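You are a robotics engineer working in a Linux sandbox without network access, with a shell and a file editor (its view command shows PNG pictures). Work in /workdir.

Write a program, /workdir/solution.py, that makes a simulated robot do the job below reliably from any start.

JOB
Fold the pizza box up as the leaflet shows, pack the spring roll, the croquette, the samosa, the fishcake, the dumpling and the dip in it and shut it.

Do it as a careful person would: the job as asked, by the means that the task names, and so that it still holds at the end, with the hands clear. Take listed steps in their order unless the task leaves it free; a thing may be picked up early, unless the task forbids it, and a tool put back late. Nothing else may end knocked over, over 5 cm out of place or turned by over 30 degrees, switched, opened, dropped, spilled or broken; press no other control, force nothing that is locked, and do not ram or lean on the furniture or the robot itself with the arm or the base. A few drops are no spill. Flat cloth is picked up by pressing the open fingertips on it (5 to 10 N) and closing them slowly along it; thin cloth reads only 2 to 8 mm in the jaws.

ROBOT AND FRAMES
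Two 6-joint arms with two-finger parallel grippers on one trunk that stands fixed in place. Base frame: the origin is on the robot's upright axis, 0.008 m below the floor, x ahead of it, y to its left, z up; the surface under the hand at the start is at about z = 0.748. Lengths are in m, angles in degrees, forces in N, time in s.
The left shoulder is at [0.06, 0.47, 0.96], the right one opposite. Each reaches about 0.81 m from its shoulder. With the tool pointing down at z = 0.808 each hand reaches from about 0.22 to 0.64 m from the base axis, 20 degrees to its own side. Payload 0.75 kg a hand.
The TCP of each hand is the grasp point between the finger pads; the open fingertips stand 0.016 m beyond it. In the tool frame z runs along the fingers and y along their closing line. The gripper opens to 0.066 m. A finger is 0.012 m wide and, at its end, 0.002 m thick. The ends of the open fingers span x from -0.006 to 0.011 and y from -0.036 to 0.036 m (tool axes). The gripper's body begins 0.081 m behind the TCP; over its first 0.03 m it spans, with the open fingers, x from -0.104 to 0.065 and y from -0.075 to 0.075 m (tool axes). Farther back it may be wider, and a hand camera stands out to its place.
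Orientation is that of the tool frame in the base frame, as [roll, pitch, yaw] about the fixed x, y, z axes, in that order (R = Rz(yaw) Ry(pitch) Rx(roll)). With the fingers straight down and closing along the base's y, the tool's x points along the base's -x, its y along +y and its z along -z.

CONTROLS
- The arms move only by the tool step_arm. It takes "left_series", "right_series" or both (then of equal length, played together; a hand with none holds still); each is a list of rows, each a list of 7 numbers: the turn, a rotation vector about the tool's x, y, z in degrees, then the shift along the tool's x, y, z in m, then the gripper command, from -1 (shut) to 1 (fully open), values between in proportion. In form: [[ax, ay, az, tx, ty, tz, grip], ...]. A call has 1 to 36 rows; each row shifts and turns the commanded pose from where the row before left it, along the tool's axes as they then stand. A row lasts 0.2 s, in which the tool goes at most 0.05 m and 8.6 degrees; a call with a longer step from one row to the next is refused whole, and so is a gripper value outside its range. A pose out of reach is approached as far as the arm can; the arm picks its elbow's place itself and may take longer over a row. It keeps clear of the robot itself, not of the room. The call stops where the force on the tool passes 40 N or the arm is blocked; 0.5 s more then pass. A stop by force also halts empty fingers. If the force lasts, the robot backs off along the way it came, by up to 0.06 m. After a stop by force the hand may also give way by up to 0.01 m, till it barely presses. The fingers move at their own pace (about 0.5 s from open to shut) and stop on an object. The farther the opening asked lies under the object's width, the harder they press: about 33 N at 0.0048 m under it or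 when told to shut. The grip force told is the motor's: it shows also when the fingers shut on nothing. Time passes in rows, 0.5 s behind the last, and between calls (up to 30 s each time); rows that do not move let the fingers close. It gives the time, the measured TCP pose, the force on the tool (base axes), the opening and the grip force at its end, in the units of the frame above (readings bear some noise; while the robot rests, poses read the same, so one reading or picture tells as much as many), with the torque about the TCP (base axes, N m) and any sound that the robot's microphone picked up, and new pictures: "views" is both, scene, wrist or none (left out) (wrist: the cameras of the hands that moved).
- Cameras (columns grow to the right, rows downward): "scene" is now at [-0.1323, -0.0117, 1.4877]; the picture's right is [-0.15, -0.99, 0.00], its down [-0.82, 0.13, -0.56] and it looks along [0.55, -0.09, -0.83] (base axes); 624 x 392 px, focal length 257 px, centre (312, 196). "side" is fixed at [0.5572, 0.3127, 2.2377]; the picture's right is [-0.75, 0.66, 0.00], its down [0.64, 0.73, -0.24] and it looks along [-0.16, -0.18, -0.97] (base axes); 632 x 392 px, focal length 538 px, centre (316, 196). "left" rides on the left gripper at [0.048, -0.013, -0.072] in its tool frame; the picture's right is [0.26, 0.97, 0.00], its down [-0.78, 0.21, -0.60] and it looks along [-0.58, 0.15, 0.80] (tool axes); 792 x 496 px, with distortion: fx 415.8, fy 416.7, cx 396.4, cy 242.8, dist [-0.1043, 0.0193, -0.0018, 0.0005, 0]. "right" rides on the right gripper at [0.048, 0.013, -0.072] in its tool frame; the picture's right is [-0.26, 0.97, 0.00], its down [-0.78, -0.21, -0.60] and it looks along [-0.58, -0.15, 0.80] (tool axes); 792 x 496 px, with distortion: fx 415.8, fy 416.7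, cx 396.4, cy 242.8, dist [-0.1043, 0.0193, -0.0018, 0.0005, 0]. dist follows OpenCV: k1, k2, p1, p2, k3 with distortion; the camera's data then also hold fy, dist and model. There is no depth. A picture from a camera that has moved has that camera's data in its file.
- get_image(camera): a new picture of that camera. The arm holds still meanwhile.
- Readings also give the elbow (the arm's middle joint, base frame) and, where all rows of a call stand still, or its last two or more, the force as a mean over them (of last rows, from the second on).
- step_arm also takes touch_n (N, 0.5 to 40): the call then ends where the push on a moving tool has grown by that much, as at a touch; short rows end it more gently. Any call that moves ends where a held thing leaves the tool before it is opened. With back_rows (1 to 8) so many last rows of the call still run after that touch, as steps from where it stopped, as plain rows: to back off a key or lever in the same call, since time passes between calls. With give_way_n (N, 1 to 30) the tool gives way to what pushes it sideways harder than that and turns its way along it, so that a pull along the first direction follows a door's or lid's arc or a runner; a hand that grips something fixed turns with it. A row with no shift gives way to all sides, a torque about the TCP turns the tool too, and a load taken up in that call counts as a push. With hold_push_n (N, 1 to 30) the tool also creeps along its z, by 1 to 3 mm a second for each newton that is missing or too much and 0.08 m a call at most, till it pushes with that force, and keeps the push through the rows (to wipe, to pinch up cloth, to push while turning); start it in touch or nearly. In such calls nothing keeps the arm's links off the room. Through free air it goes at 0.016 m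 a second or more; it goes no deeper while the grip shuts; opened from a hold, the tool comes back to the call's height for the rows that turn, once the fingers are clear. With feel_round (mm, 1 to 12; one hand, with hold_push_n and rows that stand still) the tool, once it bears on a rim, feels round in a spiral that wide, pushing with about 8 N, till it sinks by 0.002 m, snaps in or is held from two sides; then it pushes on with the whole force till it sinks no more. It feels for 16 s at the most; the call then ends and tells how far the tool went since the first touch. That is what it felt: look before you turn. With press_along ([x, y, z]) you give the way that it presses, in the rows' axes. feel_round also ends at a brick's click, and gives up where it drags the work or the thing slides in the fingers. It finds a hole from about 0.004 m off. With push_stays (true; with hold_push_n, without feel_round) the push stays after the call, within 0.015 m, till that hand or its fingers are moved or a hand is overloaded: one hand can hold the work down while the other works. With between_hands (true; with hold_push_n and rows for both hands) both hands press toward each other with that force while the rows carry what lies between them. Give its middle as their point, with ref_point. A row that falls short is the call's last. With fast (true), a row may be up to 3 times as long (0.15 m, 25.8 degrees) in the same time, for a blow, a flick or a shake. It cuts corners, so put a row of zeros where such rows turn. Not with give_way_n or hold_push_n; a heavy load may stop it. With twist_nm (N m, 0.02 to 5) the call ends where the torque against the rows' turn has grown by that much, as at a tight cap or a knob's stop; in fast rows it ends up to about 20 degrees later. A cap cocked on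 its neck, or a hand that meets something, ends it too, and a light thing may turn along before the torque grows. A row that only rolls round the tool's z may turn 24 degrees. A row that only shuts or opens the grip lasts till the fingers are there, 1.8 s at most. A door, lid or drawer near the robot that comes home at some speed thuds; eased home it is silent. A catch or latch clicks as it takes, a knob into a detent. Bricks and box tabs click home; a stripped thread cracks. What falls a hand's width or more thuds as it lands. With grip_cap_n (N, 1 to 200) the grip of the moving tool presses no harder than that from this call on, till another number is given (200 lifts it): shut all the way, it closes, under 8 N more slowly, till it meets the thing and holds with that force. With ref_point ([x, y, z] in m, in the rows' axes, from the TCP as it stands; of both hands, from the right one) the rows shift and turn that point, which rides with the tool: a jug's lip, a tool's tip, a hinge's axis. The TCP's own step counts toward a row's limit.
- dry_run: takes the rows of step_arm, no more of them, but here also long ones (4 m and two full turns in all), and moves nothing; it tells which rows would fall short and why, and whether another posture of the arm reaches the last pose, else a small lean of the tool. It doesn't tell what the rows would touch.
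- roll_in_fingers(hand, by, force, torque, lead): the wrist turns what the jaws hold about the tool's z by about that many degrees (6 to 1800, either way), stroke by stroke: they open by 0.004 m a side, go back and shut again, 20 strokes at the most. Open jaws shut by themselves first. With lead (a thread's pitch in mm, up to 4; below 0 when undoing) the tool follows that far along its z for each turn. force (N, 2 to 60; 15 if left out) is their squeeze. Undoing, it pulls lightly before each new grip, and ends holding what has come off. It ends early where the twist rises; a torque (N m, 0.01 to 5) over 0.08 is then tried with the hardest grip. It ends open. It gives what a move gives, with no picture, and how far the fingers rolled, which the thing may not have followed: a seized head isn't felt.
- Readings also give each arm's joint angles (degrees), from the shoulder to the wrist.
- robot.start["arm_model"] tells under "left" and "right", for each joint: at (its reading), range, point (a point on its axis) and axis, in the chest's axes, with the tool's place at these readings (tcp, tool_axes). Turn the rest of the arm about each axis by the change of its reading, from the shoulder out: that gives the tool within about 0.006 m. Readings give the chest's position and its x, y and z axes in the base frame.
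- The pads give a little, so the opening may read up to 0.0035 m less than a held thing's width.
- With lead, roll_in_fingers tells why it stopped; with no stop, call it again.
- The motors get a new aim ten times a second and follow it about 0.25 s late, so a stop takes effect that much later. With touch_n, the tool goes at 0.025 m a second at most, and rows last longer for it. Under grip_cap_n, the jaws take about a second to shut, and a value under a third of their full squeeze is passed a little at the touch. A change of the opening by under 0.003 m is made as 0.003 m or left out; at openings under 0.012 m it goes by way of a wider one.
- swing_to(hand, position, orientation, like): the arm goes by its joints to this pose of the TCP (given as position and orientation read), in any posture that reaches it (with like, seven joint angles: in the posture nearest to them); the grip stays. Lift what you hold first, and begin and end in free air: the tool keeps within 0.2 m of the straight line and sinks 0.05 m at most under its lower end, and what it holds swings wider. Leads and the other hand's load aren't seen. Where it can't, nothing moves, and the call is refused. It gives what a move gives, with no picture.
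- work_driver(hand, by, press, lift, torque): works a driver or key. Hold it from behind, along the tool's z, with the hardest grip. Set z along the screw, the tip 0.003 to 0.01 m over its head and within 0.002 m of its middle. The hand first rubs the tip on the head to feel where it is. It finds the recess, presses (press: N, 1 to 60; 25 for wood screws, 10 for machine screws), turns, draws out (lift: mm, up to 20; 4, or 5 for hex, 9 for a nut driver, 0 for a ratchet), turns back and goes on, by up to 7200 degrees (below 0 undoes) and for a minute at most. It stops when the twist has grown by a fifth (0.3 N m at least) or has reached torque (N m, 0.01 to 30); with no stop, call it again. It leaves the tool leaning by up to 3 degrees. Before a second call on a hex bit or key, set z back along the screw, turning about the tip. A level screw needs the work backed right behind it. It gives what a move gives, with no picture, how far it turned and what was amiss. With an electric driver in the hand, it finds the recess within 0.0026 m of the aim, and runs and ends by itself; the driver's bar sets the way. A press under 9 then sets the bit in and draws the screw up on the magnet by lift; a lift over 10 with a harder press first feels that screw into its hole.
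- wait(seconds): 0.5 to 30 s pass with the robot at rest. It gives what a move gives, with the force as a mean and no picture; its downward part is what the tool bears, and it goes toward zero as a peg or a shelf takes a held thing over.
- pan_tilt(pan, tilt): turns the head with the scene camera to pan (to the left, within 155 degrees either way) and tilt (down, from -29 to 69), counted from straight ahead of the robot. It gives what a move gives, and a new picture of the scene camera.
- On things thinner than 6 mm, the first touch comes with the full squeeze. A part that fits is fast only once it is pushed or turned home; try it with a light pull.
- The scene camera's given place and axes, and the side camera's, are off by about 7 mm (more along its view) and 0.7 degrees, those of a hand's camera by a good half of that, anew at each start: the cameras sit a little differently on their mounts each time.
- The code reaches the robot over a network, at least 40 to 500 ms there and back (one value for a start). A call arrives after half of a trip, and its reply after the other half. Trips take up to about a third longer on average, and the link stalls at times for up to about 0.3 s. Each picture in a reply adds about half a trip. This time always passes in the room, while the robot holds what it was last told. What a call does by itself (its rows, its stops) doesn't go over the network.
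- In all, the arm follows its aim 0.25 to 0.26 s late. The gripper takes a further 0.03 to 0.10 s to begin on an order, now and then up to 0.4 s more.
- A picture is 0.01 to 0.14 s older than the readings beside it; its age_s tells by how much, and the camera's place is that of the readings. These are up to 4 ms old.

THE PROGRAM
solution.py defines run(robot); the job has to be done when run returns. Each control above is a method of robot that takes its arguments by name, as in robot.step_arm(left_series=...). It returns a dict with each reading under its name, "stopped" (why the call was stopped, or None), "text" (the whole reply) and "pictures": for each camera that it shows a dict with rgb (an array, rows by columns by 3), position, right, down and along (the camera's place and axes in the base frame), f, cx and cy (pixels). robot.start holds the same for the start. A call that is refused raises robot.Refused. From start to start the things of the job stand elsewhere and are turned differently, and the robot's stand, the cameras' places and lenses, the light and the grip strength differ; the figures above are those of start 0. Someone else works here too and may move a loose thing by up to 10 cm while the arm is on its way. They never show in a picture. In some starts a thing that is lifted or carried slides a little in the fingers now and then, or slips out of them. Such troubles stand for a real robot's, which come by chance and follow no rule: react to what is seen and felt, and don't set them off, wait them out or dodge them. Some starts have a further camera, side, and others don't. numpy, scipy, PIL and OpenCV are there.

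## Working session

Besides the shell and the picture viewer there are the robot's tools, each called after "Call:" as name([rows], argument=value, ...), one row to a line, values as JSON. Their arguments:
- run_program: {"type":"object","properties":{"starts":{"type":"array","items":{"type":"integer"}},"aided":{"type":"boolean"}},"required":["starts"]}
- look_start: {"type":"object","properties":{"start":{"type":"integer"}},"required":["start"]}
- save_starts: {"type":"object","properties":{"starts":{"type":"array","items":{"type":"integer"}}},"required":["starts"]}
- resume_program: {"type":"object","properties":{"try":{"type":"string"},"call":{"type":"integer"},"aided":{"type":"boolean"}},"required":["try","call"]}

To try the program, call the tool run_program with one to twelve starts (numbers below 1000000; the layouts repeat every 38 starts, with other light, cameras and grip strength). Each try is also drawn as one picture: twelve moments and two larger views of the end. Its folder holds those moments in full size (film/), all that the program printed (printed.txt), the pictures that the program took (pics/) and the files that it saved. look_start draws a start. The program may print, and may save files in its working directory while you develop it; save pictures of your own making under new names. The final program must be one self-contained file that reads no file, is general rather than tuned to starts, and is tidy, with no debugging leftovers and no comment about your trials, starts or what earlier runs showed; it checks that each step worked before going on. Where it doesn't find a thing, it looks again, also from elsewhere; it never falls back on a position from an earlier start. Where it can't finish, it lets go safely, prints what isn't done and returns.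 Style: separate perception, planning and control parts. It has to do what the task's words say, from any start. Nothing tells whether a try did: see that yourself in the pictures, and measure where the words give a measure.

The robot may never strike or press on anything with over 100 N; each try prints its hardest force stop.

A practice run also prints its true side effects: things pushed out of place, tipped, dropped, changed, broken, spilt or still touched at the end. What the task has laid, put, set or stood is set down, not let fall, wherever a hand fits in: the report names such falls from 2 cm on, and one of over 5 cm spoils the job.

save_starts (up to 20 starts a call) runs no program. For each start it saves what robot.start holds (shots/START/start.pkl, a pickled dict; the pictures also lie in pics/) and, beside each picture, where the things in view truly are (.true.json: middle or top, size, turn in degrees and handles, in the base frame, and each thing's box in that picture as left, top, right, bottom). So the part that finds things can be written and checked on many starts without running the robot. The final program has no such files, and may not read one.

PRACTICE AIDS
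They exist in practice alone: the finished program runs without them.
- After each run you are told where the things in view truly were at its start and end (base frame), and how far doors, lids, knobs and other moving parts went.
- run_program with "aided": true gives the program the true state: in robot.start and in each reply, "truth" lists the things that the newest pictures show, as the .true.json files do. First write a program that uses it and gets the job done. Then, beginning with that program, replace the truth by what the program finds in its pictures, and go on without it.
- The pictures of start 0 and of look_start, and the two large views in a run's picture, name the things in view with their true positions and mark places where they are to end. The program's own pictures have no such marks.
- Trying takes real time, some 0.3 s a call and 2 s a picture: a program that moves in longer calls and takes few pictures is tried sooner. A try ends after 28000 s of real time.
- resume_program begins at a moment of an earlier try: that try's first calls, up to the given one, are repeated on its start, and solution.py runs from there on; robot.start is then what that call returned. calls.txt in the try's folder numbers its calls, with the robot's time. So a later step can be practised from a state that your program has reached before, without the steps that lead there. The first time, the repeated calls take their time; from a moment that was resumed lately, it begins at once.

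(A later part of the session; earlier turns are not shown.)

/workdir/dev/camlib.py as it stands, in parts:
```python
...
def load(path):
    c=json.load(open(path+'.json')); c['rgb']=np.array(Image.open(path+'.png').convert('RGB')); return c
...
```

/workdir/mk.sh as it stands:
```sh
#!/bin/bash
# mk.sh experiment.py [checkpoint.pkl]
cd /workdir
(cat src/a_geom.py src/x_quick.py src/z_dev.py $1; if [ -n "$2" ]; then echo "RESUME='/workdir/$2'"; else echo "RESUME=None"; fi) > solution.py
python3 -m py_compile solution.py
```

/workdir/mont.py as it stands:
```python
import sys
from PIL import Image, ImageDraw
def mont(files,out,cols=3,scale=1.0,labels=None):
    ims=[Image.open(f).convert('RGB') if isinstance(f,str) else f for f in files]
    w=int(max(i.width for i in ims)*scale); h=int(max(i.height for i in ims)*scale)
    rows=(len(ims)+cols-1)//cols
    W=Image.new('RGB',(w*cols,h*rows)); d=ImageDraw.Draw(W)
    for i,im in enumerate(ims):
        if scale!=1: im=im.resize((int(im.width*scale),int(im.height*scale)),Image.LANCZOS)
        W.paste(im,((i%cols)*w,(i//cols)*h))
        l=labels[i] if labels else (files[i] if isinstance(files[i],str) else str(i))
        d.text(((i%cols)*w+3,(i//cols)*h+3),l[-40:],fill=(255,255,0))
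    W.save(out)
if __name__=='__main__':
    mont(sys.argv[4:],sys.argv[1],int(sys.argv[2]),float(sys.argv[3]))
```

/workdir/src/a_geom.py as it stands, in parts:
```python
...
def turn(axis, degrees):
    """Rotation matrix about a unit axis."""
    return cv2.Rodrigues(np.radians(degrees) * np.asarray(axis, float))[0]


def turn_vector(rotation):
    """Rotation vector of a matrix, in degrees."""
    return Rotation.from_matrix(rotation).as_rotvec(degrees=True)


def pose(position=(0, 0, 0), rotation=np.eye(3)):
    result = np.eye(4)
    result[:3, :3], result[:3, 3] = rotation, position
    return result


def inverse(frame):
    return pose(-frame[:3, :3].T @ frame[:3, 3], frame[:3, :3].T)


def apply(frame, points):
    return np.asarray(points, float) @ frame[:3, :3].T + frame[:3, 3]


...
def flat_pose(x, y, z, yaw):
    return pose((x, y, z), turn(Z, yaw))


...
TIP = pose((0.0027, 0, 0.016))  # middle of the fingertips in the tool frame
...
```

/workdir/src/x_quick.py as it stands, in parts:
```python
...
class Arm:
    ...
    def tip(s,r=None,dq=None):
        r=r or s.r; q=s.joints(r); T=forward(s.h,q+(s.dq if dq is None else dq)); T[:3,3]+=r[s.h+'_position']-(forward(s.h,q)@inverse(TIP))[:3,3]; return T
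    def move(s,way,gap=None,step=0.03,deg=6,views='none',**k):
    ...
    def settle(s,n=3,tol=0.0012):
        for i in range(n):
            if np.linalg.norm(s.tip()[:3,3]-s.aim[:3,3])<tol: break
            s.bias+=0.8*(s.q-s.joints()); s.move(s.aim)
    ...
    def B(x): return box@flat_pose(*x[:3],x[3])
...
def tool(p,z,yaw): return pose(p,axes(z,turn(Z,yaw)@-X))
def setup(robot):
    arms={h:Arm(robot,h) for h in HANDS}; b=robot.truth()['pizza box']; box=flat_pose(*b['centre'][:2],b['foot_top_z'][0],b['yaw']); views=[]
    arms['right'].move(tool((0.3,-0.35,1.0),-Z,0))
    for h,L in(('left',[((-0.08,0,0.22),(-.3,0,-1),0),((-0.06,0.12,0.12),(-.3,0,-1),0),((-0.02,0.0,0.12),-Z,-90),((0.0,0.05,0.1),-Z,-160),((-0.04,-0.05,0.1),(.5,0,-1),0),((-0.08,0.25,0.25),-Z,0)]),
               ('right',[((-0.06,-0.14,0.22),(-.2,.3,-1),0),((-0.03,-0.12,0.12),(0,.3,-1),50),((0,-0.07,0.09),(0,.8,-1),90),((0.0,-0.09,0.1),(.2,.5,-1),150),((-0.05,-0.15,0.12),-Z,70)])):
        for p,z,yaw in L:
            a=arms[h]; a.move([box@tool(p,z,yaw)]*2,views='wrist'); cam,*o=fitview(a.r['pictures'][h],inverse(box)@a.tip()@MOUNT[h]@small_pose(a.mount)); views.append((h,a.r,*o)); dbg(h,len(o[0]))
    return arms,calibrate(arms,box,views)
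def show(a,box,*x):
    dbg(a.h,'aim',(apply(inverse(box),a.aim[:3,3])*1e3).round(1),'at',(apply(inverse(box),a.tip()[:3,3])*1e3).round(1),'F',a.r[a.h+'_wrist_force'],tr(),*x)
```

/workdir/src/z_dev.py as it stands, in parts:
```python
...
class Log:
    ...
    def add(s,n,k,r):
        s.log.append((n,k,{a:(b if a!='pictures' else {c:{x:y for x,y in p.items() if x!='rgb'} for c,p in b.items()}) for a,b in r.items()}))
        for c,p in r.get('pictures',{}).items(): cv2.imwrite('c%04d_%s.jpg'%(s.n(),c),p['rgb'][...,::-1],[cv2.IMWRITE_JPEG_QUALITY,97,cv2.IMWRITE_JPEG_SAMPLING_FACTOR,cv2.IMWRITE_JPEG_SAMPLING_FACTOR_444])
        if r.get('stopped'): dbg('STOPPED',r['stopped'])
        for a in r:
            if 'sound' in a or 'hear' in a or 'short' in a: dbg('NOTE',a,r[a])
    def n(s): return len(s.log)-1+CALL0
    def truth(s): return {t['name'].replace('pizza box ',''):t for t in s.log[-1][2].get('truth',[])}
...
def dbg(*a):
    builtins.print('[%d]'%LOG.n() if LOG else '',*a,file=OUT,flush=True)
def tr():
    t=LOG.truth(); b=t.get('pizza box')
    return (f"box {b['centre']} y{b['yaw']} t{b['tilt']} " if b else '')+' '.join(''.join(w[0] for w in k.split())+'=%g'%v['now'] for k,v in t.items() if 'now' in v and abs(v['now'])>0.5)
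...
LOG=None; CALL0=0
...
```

```bash
cd /workdir; cat runs/006_start8/out.txt
```

```text
[2] left 194
[3] left 125
[4] left 86
[5] left 49
[6] left 97
[7] left 100
[8] right 90
[9] right 156
[10] right 166
[11] right 153
[12] right 109
[12] cal [ 0.0008 -0.0031 -0.0046 -1.2957] [-1.537   0.5608  0.0717  2.6024 -2.305  -0.4543 -0.0025  0.0027  0.001  -0.0004  0.0002 -0.0026] [ 0.4167  0.9146 -0.4691 -2.8387  1.4041 -3.919   0.0067  0.0087  0.0132 -0.0042  0.0021 -0.0031] 1.377822419568121
[12] CHECKPOINT cal box [0.416, 0.12, 0.745] y-4.0 t0 
[16] right aim [ -0. -70.  30.] at [ -2.  -69.1  27.8] F [2.0, 0.6, 0.2] box [0.416, 0.12, 0.745] y-4.0 t0 
[17] right aim [ -0. -70.  10.] at [ -4.8 -71.    7.7] F [-4.4, -6.7, 3.9] box [0.417, 0.121, 0.745] y-4.0 t0 
[18] right aim [ -0. -70.   5.] at [ -3.2 -69.    7.4] F [-4.2, -3.9, 5.1] box [0.417, 0.122, 0.745] y-4.0 t0 
[19] right aim [ -0. -70.   0.] at [ -2.3 -66.6   7.1] F [-5.2, -7.0, 9.6] box [0.418, 0.124, 0.745] y-4.0 t0 
[20] right aim [ -0. -70.  -5.] at [ -1.5 -65.4   7. ] F [-5.4, -7.7, 12.1] box [0.419, 0.126, 0.745] y-4.0 t0 
[21] right aim [ -0. -70. -10.] at [  0.2 -62.5   7. ] F [-6.7, -8.2, 15.6] box [0.421, 0.128, 0.745] y-4.0 t0 
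[22] right aim [ -0. -70. -15.] at [  1.3 -60.6   6.8] F [-3.5, -8.4, 17.9] box [0.422, 0.13, 0.745] y-5.0 t0 
[27] left aim [-165.   50.   20.] at [-165.3   48.9   64.2] F [-0.3, -1.9, 2.1] box [0.422, 0.13, 0.745] y-5.0 t0 
[28] left aim [-165.   50.    6.] at [-165.3   48.9   64.2] F [0.5, -2.0, 2.1] box [0.422, 0.13, 0.745] y-5.0 t0 
[29] left aim [-165.   50.    3.] at [-165.3   48.9   64.2] F [-0.3, -2.2, 1.2] box [0.422, 0.13, 0.745] y-5.0 t0 
[30] left aim [-165.   50.    0.] at [-165.3   48.9   64.2] F [0.5, -0.2, 0.7] box [0.422, 0.13, 0.745] y-5.0 t0 
[31] left aim [-165.   50.   -3.] at [-165.3   48.9   64.2] F [0.7, -1.4, 0.9] box [0.422, 0.13, 0.745] y-5.0 t0 
[32] left aim [-165.   50.   -6.] at [-165.3   48.9   64.2] F [0.3, -1.9, 1.9] box [0.422, 0.13, 0.745] y-5.0 t0 
[34] left aim [-158.   50.   -5.] at [-161.1   51.3   63.8] F [-1.7, 1.3, 0.6] box [0.422, 0.13, 0.745] y-5.0 t0 
[35] left aim [-153.   50.   -5.] at [-158.    53.8   62.2] F [-0.7, 4.3, 1.7] box [0.422, 0.13, 0.745] y-5.0 t0 
[36] left aim [-148.   50.   -5.] at [-155.4   52.5   62. ] F [-3.8, 4.6, 3.0] box [0.422, 0.13, 0.745] y-5.0 t0 
[37] left aim [-143.   50.   -5.] at [-151.6   51.4   61.4] F [-3.6, 3.4, 1.5] box [0.423, 0.13, 0.745] y-5.0 t0 
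[39] left aim [-141.5   50.     0. ] at [-146.8   47.8   67.1] F [0.5, 0.1, -4.6] box [0.423, 0.13, 0.745] y-5.0 t0  0
[40] left aim [-141.3   50.     3.5] at [-144.7   48.    71.2] F [0.0, 0.6, -3.7] box [0.423, 0.13, 0.745] y-5.0 t0  5
[41] left aim [-140.9   50.     6.9] at [-144.    47.    75.3] F [0.0, 1.0, -3.9] box [0.423, 0.13, 0.745] y-5.0 t0  10
[42] left aim [-140.1   50.    10.4] at [-141.8   46.1   79.5] F [-0.4, 0.6, -2.7] box [0.423, 0.13, 0.745] y-5.0 t0  15
[43] left aim [-139.1   50.    13.7] at [-140.8   45.    82.7] F [-0.3, -0.3, -3.3] box [0.423, 0.13, 0.745] y-5.0 t0  20
[44] left aim [-136.1   50.    20. ] at [-136.4   41.    89.6] F [0.4, 0.2, -2.7] box [0.423, 0.13, 0.745] y-5.0 t0  30
[45] left aim [-129.8   50.    28.3] at [-129.7   37.5   98.2] F [-0.9, 0.9, -4.9] box [0.423, 0.13, 0.745] y-5.0 t0  45
[46] left aim [-121.5   50.    34.6] at [-120.7   35.3  105.1] F [-1.1, 0.9, -3.5] box [0.423, 0.13, 0.745] y-5.0 t0  60
[47] left aim [-111.9   50.    38.6] at [-109.1   34.7  110.3] F [-1.4, 1.6, -2.4] box [0.423, 0.13, 0.745] y-5.0 t0  75
[48] left aim [-101.5   50.    40. ] at [-101.3   34.3  113.6] F [-2.4, 4.3, -0.4] box [0.423, 0.13, 0.745] y-5.0 t0  90
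[49] left aim [-160.   50.   60.] at [-143.5   27.5  140.5] F [1.1, -5.0, -0.4] box [0.423, 0.13, 0.745] y-5.0 t0 
[51] box [0.423, 0.13, 0.745] y-5.0 t0 
[53] box [0.423, 0.131, 0.745] y-5.0 t0 
```

```bash
cd /workdir; python3 - <<'E'
import pickle
log=pickle.load(open('runs/006_start8/log.pkl','rb'))
k0=set(log[1][2])
for i in (23,24,25,26,28): print(i,{k:v for k,v in log[i][2].items() if k not in k0},log[i][2]['left_joint angles'],log[i][2]['left_position'])
E
rm -f /tmp/m.png; python3 mont.py /tmp/m.png 2 1 runs/006_start8/c0033*
```

```text
23 {"left joints allow a turn about the tool's z of": [200.0, -150.0]} [73.6, 7.6, 0.0, 133.4, -54.6, 42.5, 25.0] [0.2555, 0.1946, 0.8529]
24 {'left hand out of reach, approached as far as the arm can': "row 2 (row 2: the arm would meet the robot's body; short by 0.017 m and 0.0 degrees)", "left joints allow a turn about the tool's z of": [0.0, -140.0]} [74.0, 14.0, 0.0, 134.2, -62.6, 39.2, 35.3] [0.2563, 0.1923, 0.8197]
25 {'left hand out of reach, approached as far as the arm can': "row 1 (row 1: the arm would meet the robot's body; short by 0.038 m and 1.0 degrees)", "left joints allow a turn about the tool's z of": [0.0, -140.0]} [74.0, 14.0, 0.0, 134.2, -62.6, 38.9, 35.3] [0.2559, 0.1921, 0.8193]
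26 {'left hand out of reach, approached as far as the arm can': "row 1 (row 1: the arm would meet the robot's body; short by 0.043 m and 2.0 degrees)", "left joints allow a turn about the tool's z of": [0.0, -140.0]} [74.0, 14.0, 0.0, 134.2, -62.6, 38.9, 35.3] [0.2559, 0.1921, 0.8193]
28 {'left hand out of reach, approached as far as the arm can': "row 1 (row 1: the arm would meet the robot's body; short by 0.005 m and 0.0 degrees)", "left joints allow a turn about the tool's z of": [0.0, -140.0]} [74.0, 14.0, 0.0, 134.2, -62.6, 38.9, 35.3] [0.2559, 0.1921, 0.8193]
```

View /tmp/m.png

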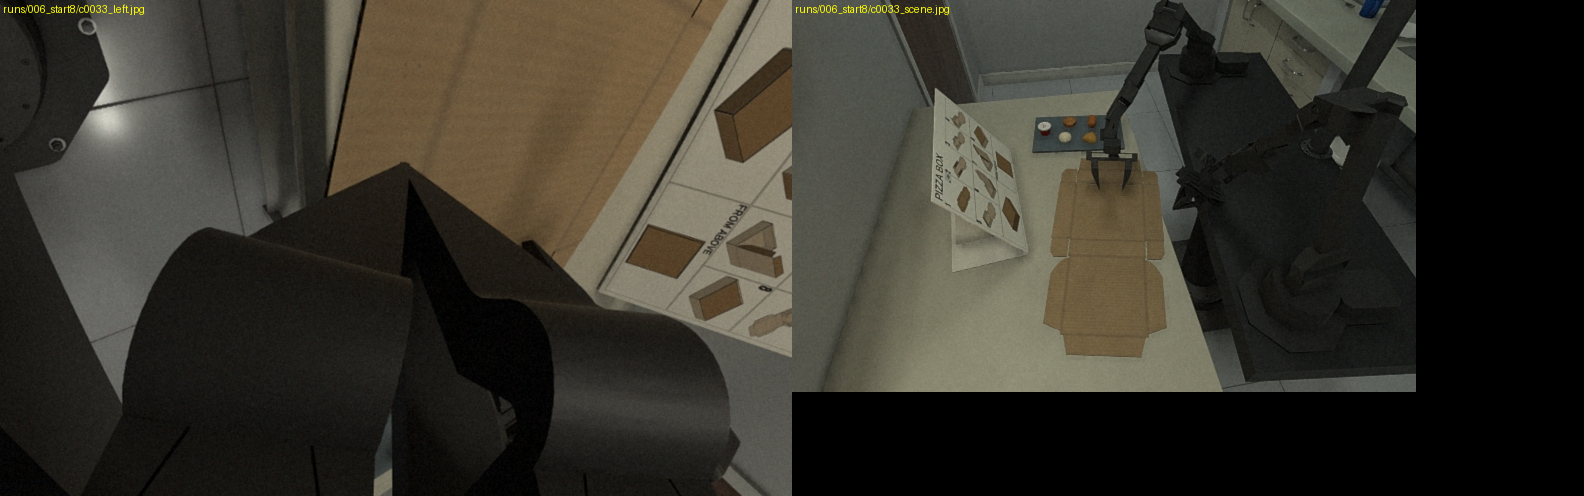

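```bash
cd /workdir; sed -i "s/if 'sound' in a or 'hear' in a or 'short' in a: dbg/if a not in s.start and not any(w in a for w in('joints allow','mean force','taken','would fall')): dbg/" src/z_dev.py
cat > dev/e5.py <<'E'
def probe(robot,a,A,B):
    rows=[];c=a.cmd
    for T in (A,B):
        T=T@inverse(TIP); d=inverse(c)@T; rows.append([*map(float,turn_vector(d[:3,:3])),*map(float,d[:3,3]),-1]); c=T
    return robot.dry_run(**{a.h+'_series':rows})['text']
def main(robot,state):
    arms,box=state or setup(robot); L,R=arms['left'],arms['right']
    import re
    L.move(L.aim,gap=0)
    for p,z,yaw,d in [((0.12,0.1,1.0),-Z,-60,-Z),((0.15,0.1,1.0),-Z,-60,-Z),((0.17,0.1,1.0),-Z,-90,-Z)]+[((0.35,0.15,h),-Z,yaw,-X) for yaw in(-90,0,-180) for h in(0.8,0.78,0.76,0.74,0.72)]:
        A=tool(p,z,yaw); t=probe(robot,L,A,pose(d*0.3)@A); m=re.search(r'row 2: (.*?); short by ([\d.]+)',t)
        dbg(p,yaw,(m[1][-12:],A[:3,3]+d*(0.3-float(m[2]))) if m else t)
    H=lambda z:box@tool((0.0,-0.07,z),(0,.8,-1),90)
    R.move(H(0.03)); R.settle(); R.move(H(-0.01),step=0.005); show(R,box)
    b=robot.truth()['pizza box']; box=pose((b['centre'][0]-0.416,b['centre'][1]-0.12,0.004))@box
    P=lambda x,z:box@tool((x,0.06,z),(0.35,0,-1),-90)
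    L.move(P(-0.162,0.1),gap=0); L.move(P(-0.162,0.02)); L.settle(); show(L,box)
    for z in (0.006,0.003,0,-0.003,-0.006): L.move(P(-0.162,z),step=0.005); show(L,box)
    L.move(L.aim,views='both')
    for x in (-0.158,-0.153,-0.148,-0.143): L.move(P(x,-0.005),step=0.003); show(L,box)
    L.move(L.aim,views='both')
    for a in (0,5,10,15,20,30,45,60,75,90): L.move(P(-0.1015-0.04*np.cos(np.radians(a)),0.04*np.sin(np.radians(a))),step=0.003,views='both' if a in(20,90) else 'none'); show(L,box,a)
    L.move(P(-0.16,0.06),views='both'); show(L,box)
    for i in range(2): robot.wait(seconds=5); dbg(tr())
E
./mk.sh dev/e5.py runs/006_start8/ck_cal.pkl
```

```text
(no output)
```

Call:
resume_program(try="006_start8", call=12, aided=true)

```text
start 8: the program ran to its end; ended at 91 s after 52 calls; force stops 0; side effects: pizza box is still touched; picture: runs/007_start8/film.png
truly, at the start (base frame, m): pizza box middle [0.416, 0.12, 0.745], turned -4.0 degrees; spring roll middle [0.392, -0.221, 0.765], turned -85.0 degrees; pizza box inside top [0.416, 0.122, 0.746], turned -4.0 degrees; croquette middle [0.461, -0.26, 0.766], turned -94.0 degrees; samosa middle [0.474, -0.174, 0.763], turned -79.0 degrees; fishcake middle [0.541, -0.264, 0.762], turned -89.0 degrees; dumpling middle [0.554, -0.179, 0.766], turned -97.0 degrees; dip middle [0.625, -0.218, 0.769], turned -74.0 degrees; pizza box left front ear middle [0.28, -0.002, 0.745], turned to -0.0 degrees (shut 90.0, open 0.0); pizza box left side middle [0.289, 0.13, 0.745], turned to 0.0 degrees (shut 90.0, open 0.0); pizza box front wall middle [0.406, -0.012, 0.745], turned to -0.0 degrees (shut 90.0, open 0.0); chopping board middle [0.51, -0.219, 0.748], turned -89.0 degrees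; pizza box wall top middle [0.404, -0.04, 0.745], turned to -0.0 degrees (shut 90.0, open 0.0); pizza box inner wall middle [0.402, -0.069, 0.745], turned to 0.0 degrees (shut 90.0, open 0.0); pizza box left back ear middle [0.3, 0.261, 0.745], turned to 0.0 degrees (shut 90.0, open 0.0); pizza box right front ear middle [0.533, -0.022, 0.745], turned to -0.0 degrees (shut 90.0, open 0.0)
truly, at the end (base frame, m): pizza box middle [0.421, 0.128, 0.745], turned -4.0 degrees; spring roll middle [0.392, -0.221, 0.765], turned -85.0 degrees; pizza box inside top [0.421, 0.13, 0.746], turned -4.0 degrees; croquette middle [0.461, -0.26, 0.766], turned -94.0 degrees; samosa middle [0.474, -0.174, 0.763], turned -79.0 degrees; fishcake middle [0.541, -0.264, 0.762], turned -89.0 degrees; dumpling middle [0.554, -0.179, 0.766], turned -97.0 degrees; dip middle [0.625, -0.218, 0.769], turned -74.0 degrees; pizza box front wall middle [0.411, -0.004, 0.745], turned to 0.0 degrees (shut 90.0, open 0.0); pizza box wall top middle [0.409, -0.033, 0.745], turned to -0.0 degrees (shut 90.0, open 0.0); pizza box inner wall middle [0.407, -0.061, 0.745], turned to -0.0 degrees (shut 90.0, open 0.0); pizza box left side middle [0.294, 0.138, 0.745], turned to 0.0 degrees (shut 90.0, open 0.0); pizza box left front ear middle [0.285, 0.006, 0.745], turned to 0.0 degrees (shut 90.0, open 0.0); pizza box left back ear middle [0.305, 0.269, 0.745], turned to 0.0 degrees (shut 90.0, open 0.0); pizza box right front ear middle [0.538, -0.014, 0.745], turned to 0.0 degrees (shut 90.0, open 0.0); pizza box right side middle [0.548, 0.118, 0.745], turned to 0.0 degrees (shut 90.0, open 0.0)
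truly, parts that move: pizza box left front ear turns from 90 (shut) to 0 (open) degrees: -0 at the start, -0 to -0 on the way, 0 at the end; pizza box left side turns from 90 (shut) to 0 (open) degrees: 0 at the start, 0 to 0 on the way, 0 at the end; pizza box front wall turns from 90 (shut) to 0 (open) degrees: -0 at the start, -0 to -0 on the way, 0 at the end; pizza box wall top turns from 90 (shut) to 0 (open) degrees: -0 at the start, -0 to -0 on the way, -0 at the end; pizza box inner wall turns from 90 (shut) to 0 (open) degrees: 0 at the start, 0 to 0 on the way, -0 at the end; pizza box left back ear turns from 90 (shut) to 0 (open) degrees: 0 at the start, 0 to 0 on the way, 0 at the end; pizza box right front ear turns from 90 (shut) to 0 (open) degrees: -0 at the start, -0 to -0 on the way, 0 at the end; pizza box back wall turns from 90 (shut) to 0 (open) degrees: -0 at the start, -0 to -0 on the way, 0 at the end
```

```bash
cd /workdir; ls runs; cat runs/007*/out.txt
```

```text
003_start0
004_start21
004_start3
004_start8
005_start8
006_start8
007_start8
[14] (0.12, 0.1, 1.0) -60 ("robot's body", array([0.12 , 0.1  , 0.831]))
[15] (0.15, 0.1, 1.0) -60 ("robot's body", array([0.15 , 0.1  , 0.831]))
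[16] (0.17, 0.1, 1.0) -90 ("robot's body", array([0.17 , 0.1  , 0.828]))
[17] (0.35, 0.15, 0.8) -90 ("robot's body", array([0.189, 0.15 , 0.8  ]))
[18] (0.35, 0.15, 0.78) -90 ("robot's body", array([0.197, 0.15 , 0.78 ]))
[19] (0.35, 0.15, 0.76) -90 ("robot's body", array([0.202, 0.15 , 0.76 ]))
[20] (0.35, 0.15, 0.74) -90 ("robot's body", array([0.24, 0.15, 0.74]))
[21] (0.35, 0.15, 0.72) -90 ("robot's body", array([0.25, 0.15, 0.72]))
[22] (0.35, 0.15, 0.8) 0 ("robot's body", array([0.187, 0.15 , 0.8  ]))
[23] (0.35, 0.15, 0.78) 0 ("robot's body", array([0.191, 0.15 , 0.78 ]))
[24] (0.35, 0.15, 0.76) 0 ("robot's body", array([0.201, 0.15 , 0.76 ]))
[25] (0.35, 0.15, 0.74) 0 ("robot's body", array([0.231, 0.15 , 0.74 ]))
[26] (0.35, 0.15, 0.72) 0 ("robot's body", array([0.237, 0.15 , 0.72 ]))
[27] (0.35, 0.15, 0.8) -180 ("robot's body", array([0.19, 0.15, 0.8 ]))
[28] (0.35, 0.15, 0.78) -180 ("robot's body", array([0.199, 0.15 , 0.78 ]))
[29] (0.35, 0.15, 0.76) -180 ("robot's body", array([0.207, 0.15 , 0.76 ]))
[30] (0.35, 0.15, 0.74) -180 ("robot's body", array([0.207, 0.15 , 0.74 ]))
[31] (0.35, 0.15, 0.72) -180 ("robot's body", array([0.218, 0.15 , 0.72 ]))
[35] right aim [ -0. -70. -10.] at [  4.  -64.8   7.1] F [-5.5, -8.7, 13.4] box [0.421, 0.128, 0.745] y-4.0 t0 
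[37] NOTE left hand out of reach, approached as far as the arm can row 3 (row 3: the arm would meet the robot's body; short by 0.014 m and 0.0 degrees)
[38] NOTE left hand out of reach, approached as far as the arm can row 1 (row 1: the arm would meet the robot's body; short by 0.009 m and 0.0 degrees)
[39] NOTE left hand out of reach, approached as far as the arm can row 1 (row 1: the arm would meet the robot's body; short by 0.01 m and 1.0 degrees)
[40] NOTE left hand out of reach, approached as far as the arm can row 1 (row 1: the arm would meet the robot's body; short by 0.011 m and 1.0 degrees)
[40] left aim [-162.   60.   20.] at [-159.6   58.3   32.6] F [0.9, -0.8, 3.1] box [0.421, 0.128, 0.745] y-4.0 t0 
[41] NOTE left hand out of reach, approached as far as the arm can row 1 (row 1: the arm would meet the robot's body; short by 0.004 m and 0.0 degrees)
[41] left aim [-162.   60.    6.] at [-160.1   58.2   31.5] F [0.8, -1.0, 2.4] box [0.421, 0.128, 0.745] y-4.0 t0 
[42] left aim [-162.   60.    3.] at [-160.1   58.2   31.5] F [0.8, -0.7, 3.1] box [0.421, 0.128, 0.745] y-4.0 t0 
[43] NOTE left hand out of reach, approached as far as the arm can row 1 (row 1: the arm would meet the robot's body; short by 0.003 m and 0.0 degrees)
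[43] left aim [-162.   60.    0.] at [-160.1   58.2   31.5] F [1.4, -0.1, 2.8] box [0.421, 0.128, 0.745] y-4.0 t0 
[44] NOTE left hand out of reach, approached as far as the arm can row 1 (row 1: the arm would meet the robot's body; short by 0.004 m and 0.0 degrees)
[44] left aim [-162.   60.   -3.] at [-160.1   58.2   31.5] F [0.7, -1.2, 1.5] box [0.421, 0.128, 0.745] y-4.0 t0 
[45] left aim [-162.   60.   -6.] at [-160.1   58.2   31.5] F [0.8, -1.2, 2.2] box [0.421, 0.128, 0.745] y-4.0 t0 
[47] left aim [-158.   60.   -5.] at [-159.9   59.    30.2] F [-2.4, 3.7, 2.4] box [0.421, 0.128, 0.745] y-4.0 t0 
[48] left aim [-153.   60.   -5.] at [-154.    57.7   30.8] F [-2.0, 3.6, 1.7] box [0.421, 0.128, 0.745] y-4.0 t0 
[49] left aim [-148.   60.   -5.] at [-149.    57.9   30.7] F [-2.8, 3.6, 0.6] box [0.421, 0.128, 0.745] y-4.0 t0 
[50] left aim [-143.   60.   -5.] at [-143.1   57.6   30.6] F [-3.2, 2.8, 2.0] box [0.421, 0.128, 0.745] y-4.0 t0 
[52] left aim [-141.5   60.     0. ] at [-140.    57.2   35.6] F [-1.3, 0.9, -3.8] box [0.421, 0.128, 0.745] y-4.0 t0  0
[53] left aim [-141.3   60.     3.5] at [-139.5   56.5   39.8] F [-0.9, -0.5, -4.6] box [0.421, 0.128, 0.745] y-4.0 t0  5
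[54] left aim [-140.9   60.     6.9] at [-138.7   56.4   43.1] F [-0.6, 1.3, -5.0] box [0.421, 0.128, 0.745] y-4.0 t0  10
[55] left aim [-140.1   60.    10.4] at [-137.8   56.6   46.3] F [-1.1, 0.2, -3.7] box [0.421, 0.128, 0.745] y-4.0 t0  15
[56] left aim [-139.1   60.    13.7] at [-135.5   55.8   51.4] F [0.8, 0.2, -2.2] box [0.421, 0.128, 0.745] y-4.0 t0  20
[57] left aim [-136.1   60.    20. ] at [-131.6   56.    57.1] F [-0.5, 0.4, -3.5] box [0.421, 0.128, 0.745] y-4.0 t0  30
[58] left aim [-129.8   60.    28.3] at [-124.7   55.3   63.9] F [-2.1, 0.6, -4.1] box [0.421, 0.128, 0.745] y-4.0 t0  45
[59] left aim [-121.5   60.    34.6] at [-115.6   54.    70.4] F [-1.0, 0.2, -3.3] box [0.421, 0.128, 0.745] y-4.0 t0  60
[60] left aim [-111.9   60.    38.6] at [-105.4   54.3   76. ] F [-0.8, 1.8, -1.4] box [0.421, 0.128, 0.745] y-4.0 t0  75
[61] left aim [-101.5   60.    40. ] at [-96.2  54.7  76.3] F [-3.8, 3.8, 0.7] box [0.421, 0.128, 0.745] y-4.0 t0  90
[62] left aim [-160.   60.   60.] at [-147.1   56.8   97.9] F [3.0, -4.0, -1.2] box [0.421, 0.128, 0.745] y-4.0 t0 
[63] box [0.421, 0.128, 0.745] y-4.0 t0 
[64] box [0.421, 0.128, 0.745] y-4.0 t0 
```

```bash
cd /workdir; cat >> src/x_quick.py <<'E'
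def truebox():
    th=LOG.truth(); M={'front wall':(0,-.1067),'left side':(-.1015,0),'right side':(.1015,0),'back wall':(0,.1066)}
    A=[0j]+[complex(*M[k]) for k in M if k in th];B=[complex(*th['pizza box']['centre'][:2])]+[complex(*th[k]['pivot'][:2]) for k in M if k in th];A=np.array(A);B=np.array(B)
    a=np.angle(np.sum((B-B.mean())*np.conj(A-A.mean()))+0.004*np.exp(1j*np.radians(th['pizza box']['yaw']))); o=B.mean()-A.mean()*np.exp(1j*a)
    return flat_pose(o.real,o.imag,0,np.degrees(a))
def brief(a,box,*x):
    dbg(a.h[0],(apply(inverse(box),a.aim[:3,3])*1e3).round().astype(int),((a.tip()[:3,3]-a.aim[:3,3])@box[:3,:3]*1e3).round().astype(int),np.round(a.r[a.h+'_wrist_force']).astype(int),tr().split(' t',1)[-1],*x)
E
cat > dev/e6.py <<'E'
def main(robot,state):
    arms,box=state or setup(robot); L,R=arms['left'],arms['right']
    box=pose((0,0,0.002))@box; off=box@inverse(truebox())
    H=lambda z:box@tool((0.0,-0.07,z),(0,.8,-1),90)
    R.move(H(0.03)); R.settle(); R.move(H(-0.01),step=0.005); show(R,box)
    for s,tops in((-1,(90,120)),(1,(140,))):
        box=off@truebox()
        P=lambda x,z:box@tool((s*x,0.06,z),-Z,-90)
        L.move(P(0.162,0.1),gap=0); L.move(P(0.162,0.015)); L.settle(); show(L,box)
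        for z in (0.002,-0.002,-0.005): L.move(P(0.162,z),step=0.005); brief(L,box)
        for x in (0.153,0.148,0.143): L.move(P(x,-0.004),step=0.003); brief(L,box)
        L.move(L.aim,views='both'); a0=0
        for top in tops:
            for a in [a for a in (0,7,15,30,45,60,75,90,105,120,140) if a0<=a<=top]: L.move(P(0.1015+0.041*np.cos(np.radians(a)),0.041*np.sin(np.radians(a))),step=0.003,views='both' if a in(30,top) else 'none'); brief(L,box,a)
            L.move([P(0.08,0.05),P(0.12,0.05),P(0.15,0.03)],step=0.01,views='both'); show(L,box); a0=45
            for i in range(2): robot.wait(seconds=10); dbg(tr())
        L.move(P(0.15,0.1))
E
./mk.sh dev/e6.py runs/006_start8/ck_cal.pkl
```

```text
(no output)
```

Call:
resume_program(try="006_start8", call=12, aided=true)

```text
start 8: the program ran to its end; ended at 130 s after 38 calls; force stops 0; side effects: pizza box is still touched; picture: runs/008_start8/film.png
truly, at the start (base frame, m): pizza box middle [0.416, 0.12, 0.745], turned -4.0 degrees; spring roll middle [0.392, -0.221, 0.765], turned -85.0 degrees; pizza box inside top [0.416, 0.122, 0.746], turned -4.0 degrees; croquette middle [0.461, -0.26, 0.766], turned -94.0 degrees; samosa middle [0.474, -0.174, 0.763], turned -79.0 degrees; fishcake middle [0.541, -0.264, 0.762], turned -89.0 degrees; dumpling middle [0.554, -0.179, 0.766], turned -97.0 degrees; dip middle [0.625, -0.218, 0.769], turned -74.0 degrees; pizza box left front ear middle [0.28, -0.002, 0.745], turned to -0.0 degrees (shut 90.0, open 0.0); pizza box left side middle [0.289, 0.13, 0.745], turned to 0.0 degrees (shut 90.0, open 0.0); pizza box front wall middle [0.406, -0.012, 0.745], turned to -0.0 degrees (shut 90.0, open 0.0); chopping board middle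 [0.51, -0.219, 0.748], turned -89.0 degrees; pizza box wall top middle [0.404, -0.04, 0.745], turned to -0.0 degrees (shut 90.0, open 0.0); pizza box inner wall middle [0.402, -0.069, 0.745], turned to 0.0 degrees (shut 90.0, open 0.0); pizza box left back ear middle [0.3, 0.261, 0.745], turned to 0.0 degrees (shut 90.0, open 0.0); pizza box right front ear middle [0.533, -0.022, 0.745], turned to -0.0 degrees (shut 90.0, open 0.0)
truly, at the end (base frame, m): pizza box middle [0.425, 0.128, 0.745], turned -6.0 degrees; spring roll middle [0.392, -0.221, 0.765], turned -85.0 degrees; pizza box inside top [0.425, 0.13, 0.746], turned -6.0 degrees; croquette middle [0.461, -0.26, 0.766], turned -94.0 degrees; samosa middle [0.474, -0.174, 0.763], turned -79.0 degrees; fishcake middle [0.541, -0.264, 0.762], turned -89.0 degrees; dumpling middle [0.554, -0.179, 0.766], turned -97.0 degrees; dip middle [0.625, -0.218, 0.769], turned -74.0 degrees; pizza box front wall middle [0.411, -0.003, 0.745], turned to 0.0 degrees (shut 90.0, open 0.0); pizza box wall top middle [0.408, -0.032, 0.745], turned to -0.0 degrees (shut 90.0, open 0.0); pizza box inner wall middle [0.405, -0.06, 0.745], turned to -0.0 degrees (shut 90.0, open 0.0); pizza box left side middle [0.299, 0.142, 0.745], turned to 0.0 degrees (shut 90.0, open 0.0); pizza box left front ear middle [0.285, 0.01, 0.745], turned to 0.0 degrees (shut 90.0, open 0.0); pizza box left back ear middle [0.313, 0.273, 0.745], turned to 0.0 degrees (shut 90.0, open 0.0); pizza box right front ear middle [0.537, -0.017, 0.745], turned to 0.0 degrees (shut 90.0, open 0.0); pizza box right side middle [0.552, 0.115, 0.745], turned to 0.0 degrees (shut 90.0, open 0.0)
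truly, parts that move: pizza box left front ear turns from 90 (shut) to 0 (open) degrees: -0 at the start, -0 to -0 on the way, 0 at the end; pizza box left side turns from 90 (shut) to 0 (open) degrees: 0 at the start, 0 to 0 on the way, 0 at the end; pizza box front wall turns from 90 (shut) to 0 (open) degrees: -0 at the start, -0 to -0 on the way, 0 at the end; pizza box wall top turns from 90 (shut) to 0 (open) degrees: -0 at the start, -0 to -0 on the way, -0 at the end; pizza box inner wall turns from 90 (shut) to 0 (open) degrees: 0 at the start, 0 to 0 on the way, -0 at the end; pizza box left back ear turns from 90 (shut) to 0 (open) degrees: 0 at the start, 0 to 0 on the way, 0 at the end; pizza box right front ear turns from 90 (shut) to 0 (open) degrees: -0 at the start, -0 to -0 on the way, 0 at the end; pizza box left lid wing turns from 90 (shut) to 0 (open) degrees: 0 at the start, 0 to 0 on the way, 0 at the end
~~~~~^^^^^^^^^^^^^^^^^^^^
  File "solution.py", line 172, in move
    q=joints_for(s.h,T); assert q is not None,('reach',s.h,T); q=q-s.dq
                                ^^^^^^^^^^^^^
AssertionError: ('reach', 'left', array([[ 0.1244,  0.9922,  0.    ,  0.5938],
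       [ 0.9922, -0.1244,  0.    ,  0.1638],
       [ 0.    ,  0.    , -1.    ,  0.8404],
       [ 0.    ,  0.    ,  0.    ,  1.    ]]))
```

```bash
cd /workdir; cat runs/008*/out.txt
```

```text
[17] right aim [ -0. -70. -10.] at [  0.6 -64.4   4.7] F [-4.7, -8.1, 13.3] box [0.42, 0.128, 0.745] y-4.0 t0 
[22] left aim [-162.   60.   15.] at [-164.2   61.    13.5] F [1.7, -3.1, -1.6] box [0.421, 0.128, 0.745] y-4.0 t0 
[23] l [-162   60    2] [-1 -1  2] [0 1 3] 0 
[24] l [-162   60   -2] [-1 -1  3] [0 0 2] 0 
[25] l [-162   60   -5] [-1 -1  5] [-1  3  9] 0 
[26] l [-153   60   -4] [-10  -1   4] [-11   8  12] 0 
[27] l [-148   60   -4] [-15  -1   4] [-15   9  16] 0 
[28] l [-143   60   -4] [-20  -1   3] [-21  11  22] 0 
[30] l [-143   60    0] [-5 -1  1] [-4  1 -3] 0  0
[31] l [-142   60    5] [ 0 -1  3] [-2  1 -4] 0  7
[32] l [-141   60   11] [ 0 -1  3] [-1  0 -4] 0  15
[33] l [-137   60   20] [0 0 2] [ 0  0 -4] 0  30
[34] l [-130   60   29] [-1  0  2] [-2  1 -3] 0  45
[35] l [-122   60   36] [-1  0  2] [-1  0 -4] 0  60
[36] l [-112   60   40] [-1 -1  5] [-3  2  1] 0  75
[37] l [-102   60   41] [-2  1  2] [-4  3  2] 0  90
[38] left aim [-150.   60.   30.] at [-147.9   59.4   33.8] F [2.9, -1.7, -1.1] box [0.425, 0.128, 0.745] y-6.0 t0 
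[39] box [0.425, 0.128, 0.745] y-6.0 t0 
[40] box [0.425, 0.128, 0.745] y-6.0 t0 
[41] l [-130   60   29] [-1  1  3] [-4  4  1] 0  45
[42] l [-122   60   36] [-2  0  1] [-3  2  0] 0  60
[43] l [-112   60   40] [-1  0  3] [-4  3  2] 0  75
[44] l [-102   60   41] [-2  1  2] [-4  4  2] 0  90
[45] l [-91  60  40] [-2  0  3] [-5  2  2] 0  105
[46] l [-81  60  36] [-2  0  3] [-4  3  0] 0  120
[47] left aim [-150.   60.   30.] at [-148.9   59.3   36.1] F [2.9, -2.0, -0.6] box [0.425, 0.128, 0.745] y-6.0 t0 
[48] box [0.425, 0.128, 0.745] y-6.0 t0 
[49] box [0.425, 0.128, 0.745] y-6.0 t0 
[50] Traceback (most recent call last):
  File "solution.py", line 258, in run
    try: main(LOG,state)
         ~~~~^^^^^^^^^^^
  File "solution.py", line 269, in main
    L.move(P(0.162,0.1),gap=0); L.move(P(0.162,0.015)); L.settle(); show(L,box)
    ~~~~~~^^^^^^^^^^^^^^^^^^^^
  File "solution.py", line 172, in move
    q=joints_for(s.h,T); assert q is not None,('reach',s.h,T); q=q-s.dq
                                ^^^^^^^^^^^^^
AssertionError: ('reach', 'left', array([[ 0.1244,  0.9922,  0.    ,  0.5938],
       [ 0.9922, -0.1244,  0.    ,  0.1638],
       [ 0.    ,  0.    , -1.    ,  0.8404],
       [ 0.    ,  0.    ,  0.    ,  1.    ]]))
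```

```bash
cd /workdir; cat > dev/e7.py <<'E'
def main(robot,state):
    arms,box=state or setup(robot); L,R=arms['left'],arms['right']
    box=pose((0,0,0.002))@box; off=box@inverse(truebox())
    R.move(tool((0.3,-0.15,0.9),(0,0.3,-1),70))
    for s,cap,lean in((-1,5,0),(1,8,20)):
        box=off@truebox()
        def P(z,b,g):
            Rm=turn(Y,-s*b)@turn(X,-lean)@tool(Z,-Z,-90)[:3,:3]; u=turn(Y,-s*b)@(s*X)
            return box@pose(np.array([s*0.0925,0.05,z])+u*g/2,Rm)
        gap=lambda:L.r['left_finger_gap']
        B=lambda *x:brief(L,box,'gap',gap(),L.r['left_finger_force'],*x)
        L.move(P(0.08,-2,0.066),gap=0.066); L.move(P(0.015,-2,0.066)); L.settle(); show(L,box)
        for z in (0.004,-0.002,-0.008): L.move(P(z,-2,0.066),step=0.005); B()
        L.move(L.aim,views='both')
        L.move(L.aim,gap=0,grip_cap_n=cap); B()
        L.move(L.aim,views='both'); B()
        for b in (3,10,20,30,40): L.move(P(-0.008,b,gap()),deg=2,views='both' if b in(20,40) else 'none'); B(b)
        L.move(P(-0.008,40,0.066),gap=0.066,views='both'); B()
        for i in range(2): robot.wait(seconds=10); dbg(tr())
        L.move(P(0.08,40,0.066)); show(L,box)
E
./mk.sh dev/e7.py runs/006_start8/ck_cal.pkl
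```

```text
(no output)
```

Call:
resume_program(try="006_start8", call=12, aided=true)

```text
start 8: the program ran to its end; ended at 140 s after 40 calls; force stops 0; side effects: none; picture: runs/009_start8/film.png
truly, at the start (base frame, m): pizza box middle [0.416, 0.12, 0.745], turned -4.0 degrees; spring roll middle [0.392, -0.221, 0.765], turned -85.0 degrees; pizza box inside top [0.416, 0.122, 0.746], turned -4.0 degrees; croquette middle [0.461, -0.26, 0.766], turned -94.0 degrees; samosa middle [0.474, -0.174, 0.763], turned -79.0 degrees; fishcake middle [0.541, -0.264, 0.762], turned -89.0 degrees; dumpling middle [0.554, -0.179, 0.766], turned -97.0 degrees; dip middle [0.625, -0.218, 0.769], turned -74.0 degrees; pizza box left front ear middle [0.28, -0.002, 0.745], turned to -0.0 degrees (shut 90.0, open 0.0); pizza box left side middle [0.289, 0.13, 0.745], turned to 0.0 degrees (shut 90.0, open 0.0); pizza box front wall middle [0.406, -0.012, 0.745], turned to -0.0 degrees (shut 90.0, open 0.0); chopping board middle [0.51, -0.219, 0.748], turned -89.0 degrees; pizza box wall top middle [0.404, -0.04, 0.745], turned to -0.0 degrees (shut 90.0, open 0.0); pizza box inner wall middle [0.402, -0.069, 0.745], turned to 0.0 degrees (shut 90.0, open 0.0); pizza box left back ear middle [0.3, 0.261, 0.745], turned to 0.0 degrees (shut 90.0, open 0.0); pizza box right front ear middle [0.533, -0.022, 0.745], turned to -0.0 degrees (shut 90.0, open 0.0)
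truly, at the end (base frame, m): pizza box middle [0.416, 0.123, 0.745], turned -2.0 degrees; spring roll middle [0.392, -0.221, 0.765], turned -85.0 degrees; pizza box inside top [0.416, 0.124, 0.746], turned -2.0 degrees; croquette middle [0.461, -0.26, 0.766], turned -94.0 degrees; samosa middle [0.474, -0.174, 0.763], turned -79.0 degrees; fishcake middle [0.541, -0.264, 0.762], turned -89.0 degrees; dumpling middle [0.554, -0.179, 0.766], turned -97.0 degrees; dip middle [0.625, -0.218, 0.769], turned -74.0 degrees; pizza box right side middle [0.543, 0.117, 0.745], turned to 1.0 degrees (shut 90.0, open 0.0); pizza box right back ear middle [0.548, 0.249, 0.745], turned to 0.0 degrees (shut 90.0, open 0.0); pizza box back wall middle [0.421, 0.255, 0.745], turned to 0.0 degrees (shut 90.0, open 0.0); pizza box inner wall middle [0.408, -0.067, 0.745], turned to -0.0 degrees (shut 90.0, open 0.0); pizza box right front ear middle [0.537, -0.015, 0.745], turned to 0.0 degrees (shut 90.0, open 0.0); pizza box left front ear middle [0.283, -0.005, 0.745], turned to 0.0 degrees (shut 90.0, open 0.0); pizza box right lid wing middle [0.544, 0.38, 0.745], turned to 0.0 degrees (shut 90.0, open 0.0); pizza box wall top middle [0.409, -0.038, 0.745], turned to 0.0 degrees (shut 90.0, open 0.0)
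truly, parts that move: pizza box left front ear turns from 90 (shut) to 0 (open) degrees: -0 at the start, -0 to -0 on the way, 0 at the end; pizza box left side turns from 90 (shut) to 0 (open) degrees: 0 at the start, 0 to 0.1 on the way, 0.1 at the end; pizza box front wall turns from 90 (shut) to 0 (open) degrees: -0 at the start, -0 to -0 on the way, 0 at the end; pizza box wall top turns from 90 (shut) to 0 (open) degrees: -0 at the start, -0 to -0 on the way, 0 at the end; pizza box inner wall turns from 90 (shut) to 0 (open) degrees: 0 at the start, 0 to 0 on the way, -0 at the end; pizza box left back ear turns from 90 (shut) to 0 (open) degrees: 0 at the start, 0 to 0.2 on the way, 0.2 at the end; pizza box right front ear turns from 90 (shut) to 0 (open) degrees: -0 at the start, -0 to -0 on the way, 0 at the end; pizza box left lid wing turns from 90 (shut) to 0 (open) degrees: 0 at the start, 0 to 0 on the way, 0 at the end
```

```bash
cd /workdir; cat runs/009*/out.txt
```

```text
[18] left aim [-125.5   50.    13.8] at [-127.2   50.6   12.2] F [-0.5, 0.4, 1.0] box [0.416, 0.12, 0.745] y-4.0 t0 
[19] l [-125   50    3] [-1 -1  0] [ 1 -1  2] 0  gap 0.066 0.0
[20] l [-125   50   -3] [ 0 -1  4] [-3  3 14] 0  gap 0.0655 0.0
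[21] l [-125   50   -9] [ 2 -2 10] [-5  4 24] 0  gap 0.0653 0.1
[23] l [-125   50   -9] [ 3 -2 10] [-5  4 23] 0  gap 0.0622 6.4
[24] l [-125   50   -9] [ 3 -2 10] [-6  4 22] 0  gap 0.0622 5.9
[25] l [-124   50   -6] [ 9 -3 10] [-1  4 15] 0  gap 0.0413 0.6 3
[26] l [-113   50   -4] [ 4 -3  8] [-2  4 12] 0  gap 0.0168 0.1 10
[27] l [-100   50   -5] [-4 -4  7] [-8  4 11] 0  gap 0.0 12.7 20
[28] l [-92  50  -8] [-6 -6 10] [-9  5 14] 0  gap 0.0 12.5 30
[29] l [-92  50  -8] [-5 -6 11] [-9  3 11] 0  gap 0.0 11.9 40
[30] l [-118   50   13] [ 7 -2 11] [ 8 -4  4] 0  gap 0.0655 0.1
[31] box [0.43, 0.126, 0.745] y1.0 t0 
[32] box [0.429, 0.126, 0.745] y1.0 t0 
[33] left aim [-117.8   50.   101.2] at [-116.1   52.1  100.9] F [-0.4, 0.5, -3.8] box [0.428, 0.127, 0.745] y1.0 t0 
[37] left aim [125.5  50.   13.8] at [125.8  49.5  13.9] F [2.6, -0.9, 1.6] box [0.428, 0.127, 0.745] y1.0 t0 
[38] l [125  50   3] [0 0 1] [0 1 2] 0  gap 0.066 0.1
[39] l [125  50  -3] [ 1 -1  5] [-1  2  5] 0  gap 0.066 0.0
[40] l [125  50  -9] [ 1 -1 10] [-8  6 11] 0  gap 0.066 0.1
[42] l [125  50  -9] [ 2 -3 11] [-7  4 11] 0  gap 0.0554 5.4
[43] l [125  50  -9] [ 2 -3 11] [-6  4 11] 0  gap 0.0554 5.7
[44] l [120  50  -7] [ 2 -4 10] [4 0 5] 0 rs=1 gap 0.0324 0.7 3
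[45] l [108  50  -5] [ 3 -4  8] [ 8 -2  2] 0 rs=1 gap 0.0 22.4 10
[46] l [92 50 -8] [ 7 -3 11] [ 7 -2  3] 0 rs=1 gap 0.0 22.1 20
[47] l [92 50 -8] [ 6 -3 11] [ 5 -1  2] 0 rs=1 gap 0.0 22.2 30
[48] NOTE left hand out of reach, approached as far as the arm can row 1 (row 1: the arm can't take that pose from this posture; short by 0.003 m and 2.0 degrees)
[48] l [92 50 -8] [ 6 -3 11] [ 4 -1  0] 0 rs=1 gap 0.0 22.2 40
[49] l [118  50  13] [  8 -11  15] [-5  2  2] 0 rs=1 gap 0.0655 0.1
[50] box [0.416, 0.123, 0.745] y-2.0 t0 rs=1
[51] box [0.416, 0.123, 0.745] y-2.0 t0 rs=1
[52] left aim [117.8  50.  101.2] at [127.2  45.9  89.8] F [-1.0, 0.0, -3.3] box [0.416, 0.123, 0.745] y-2.0 t0 rs=1
```

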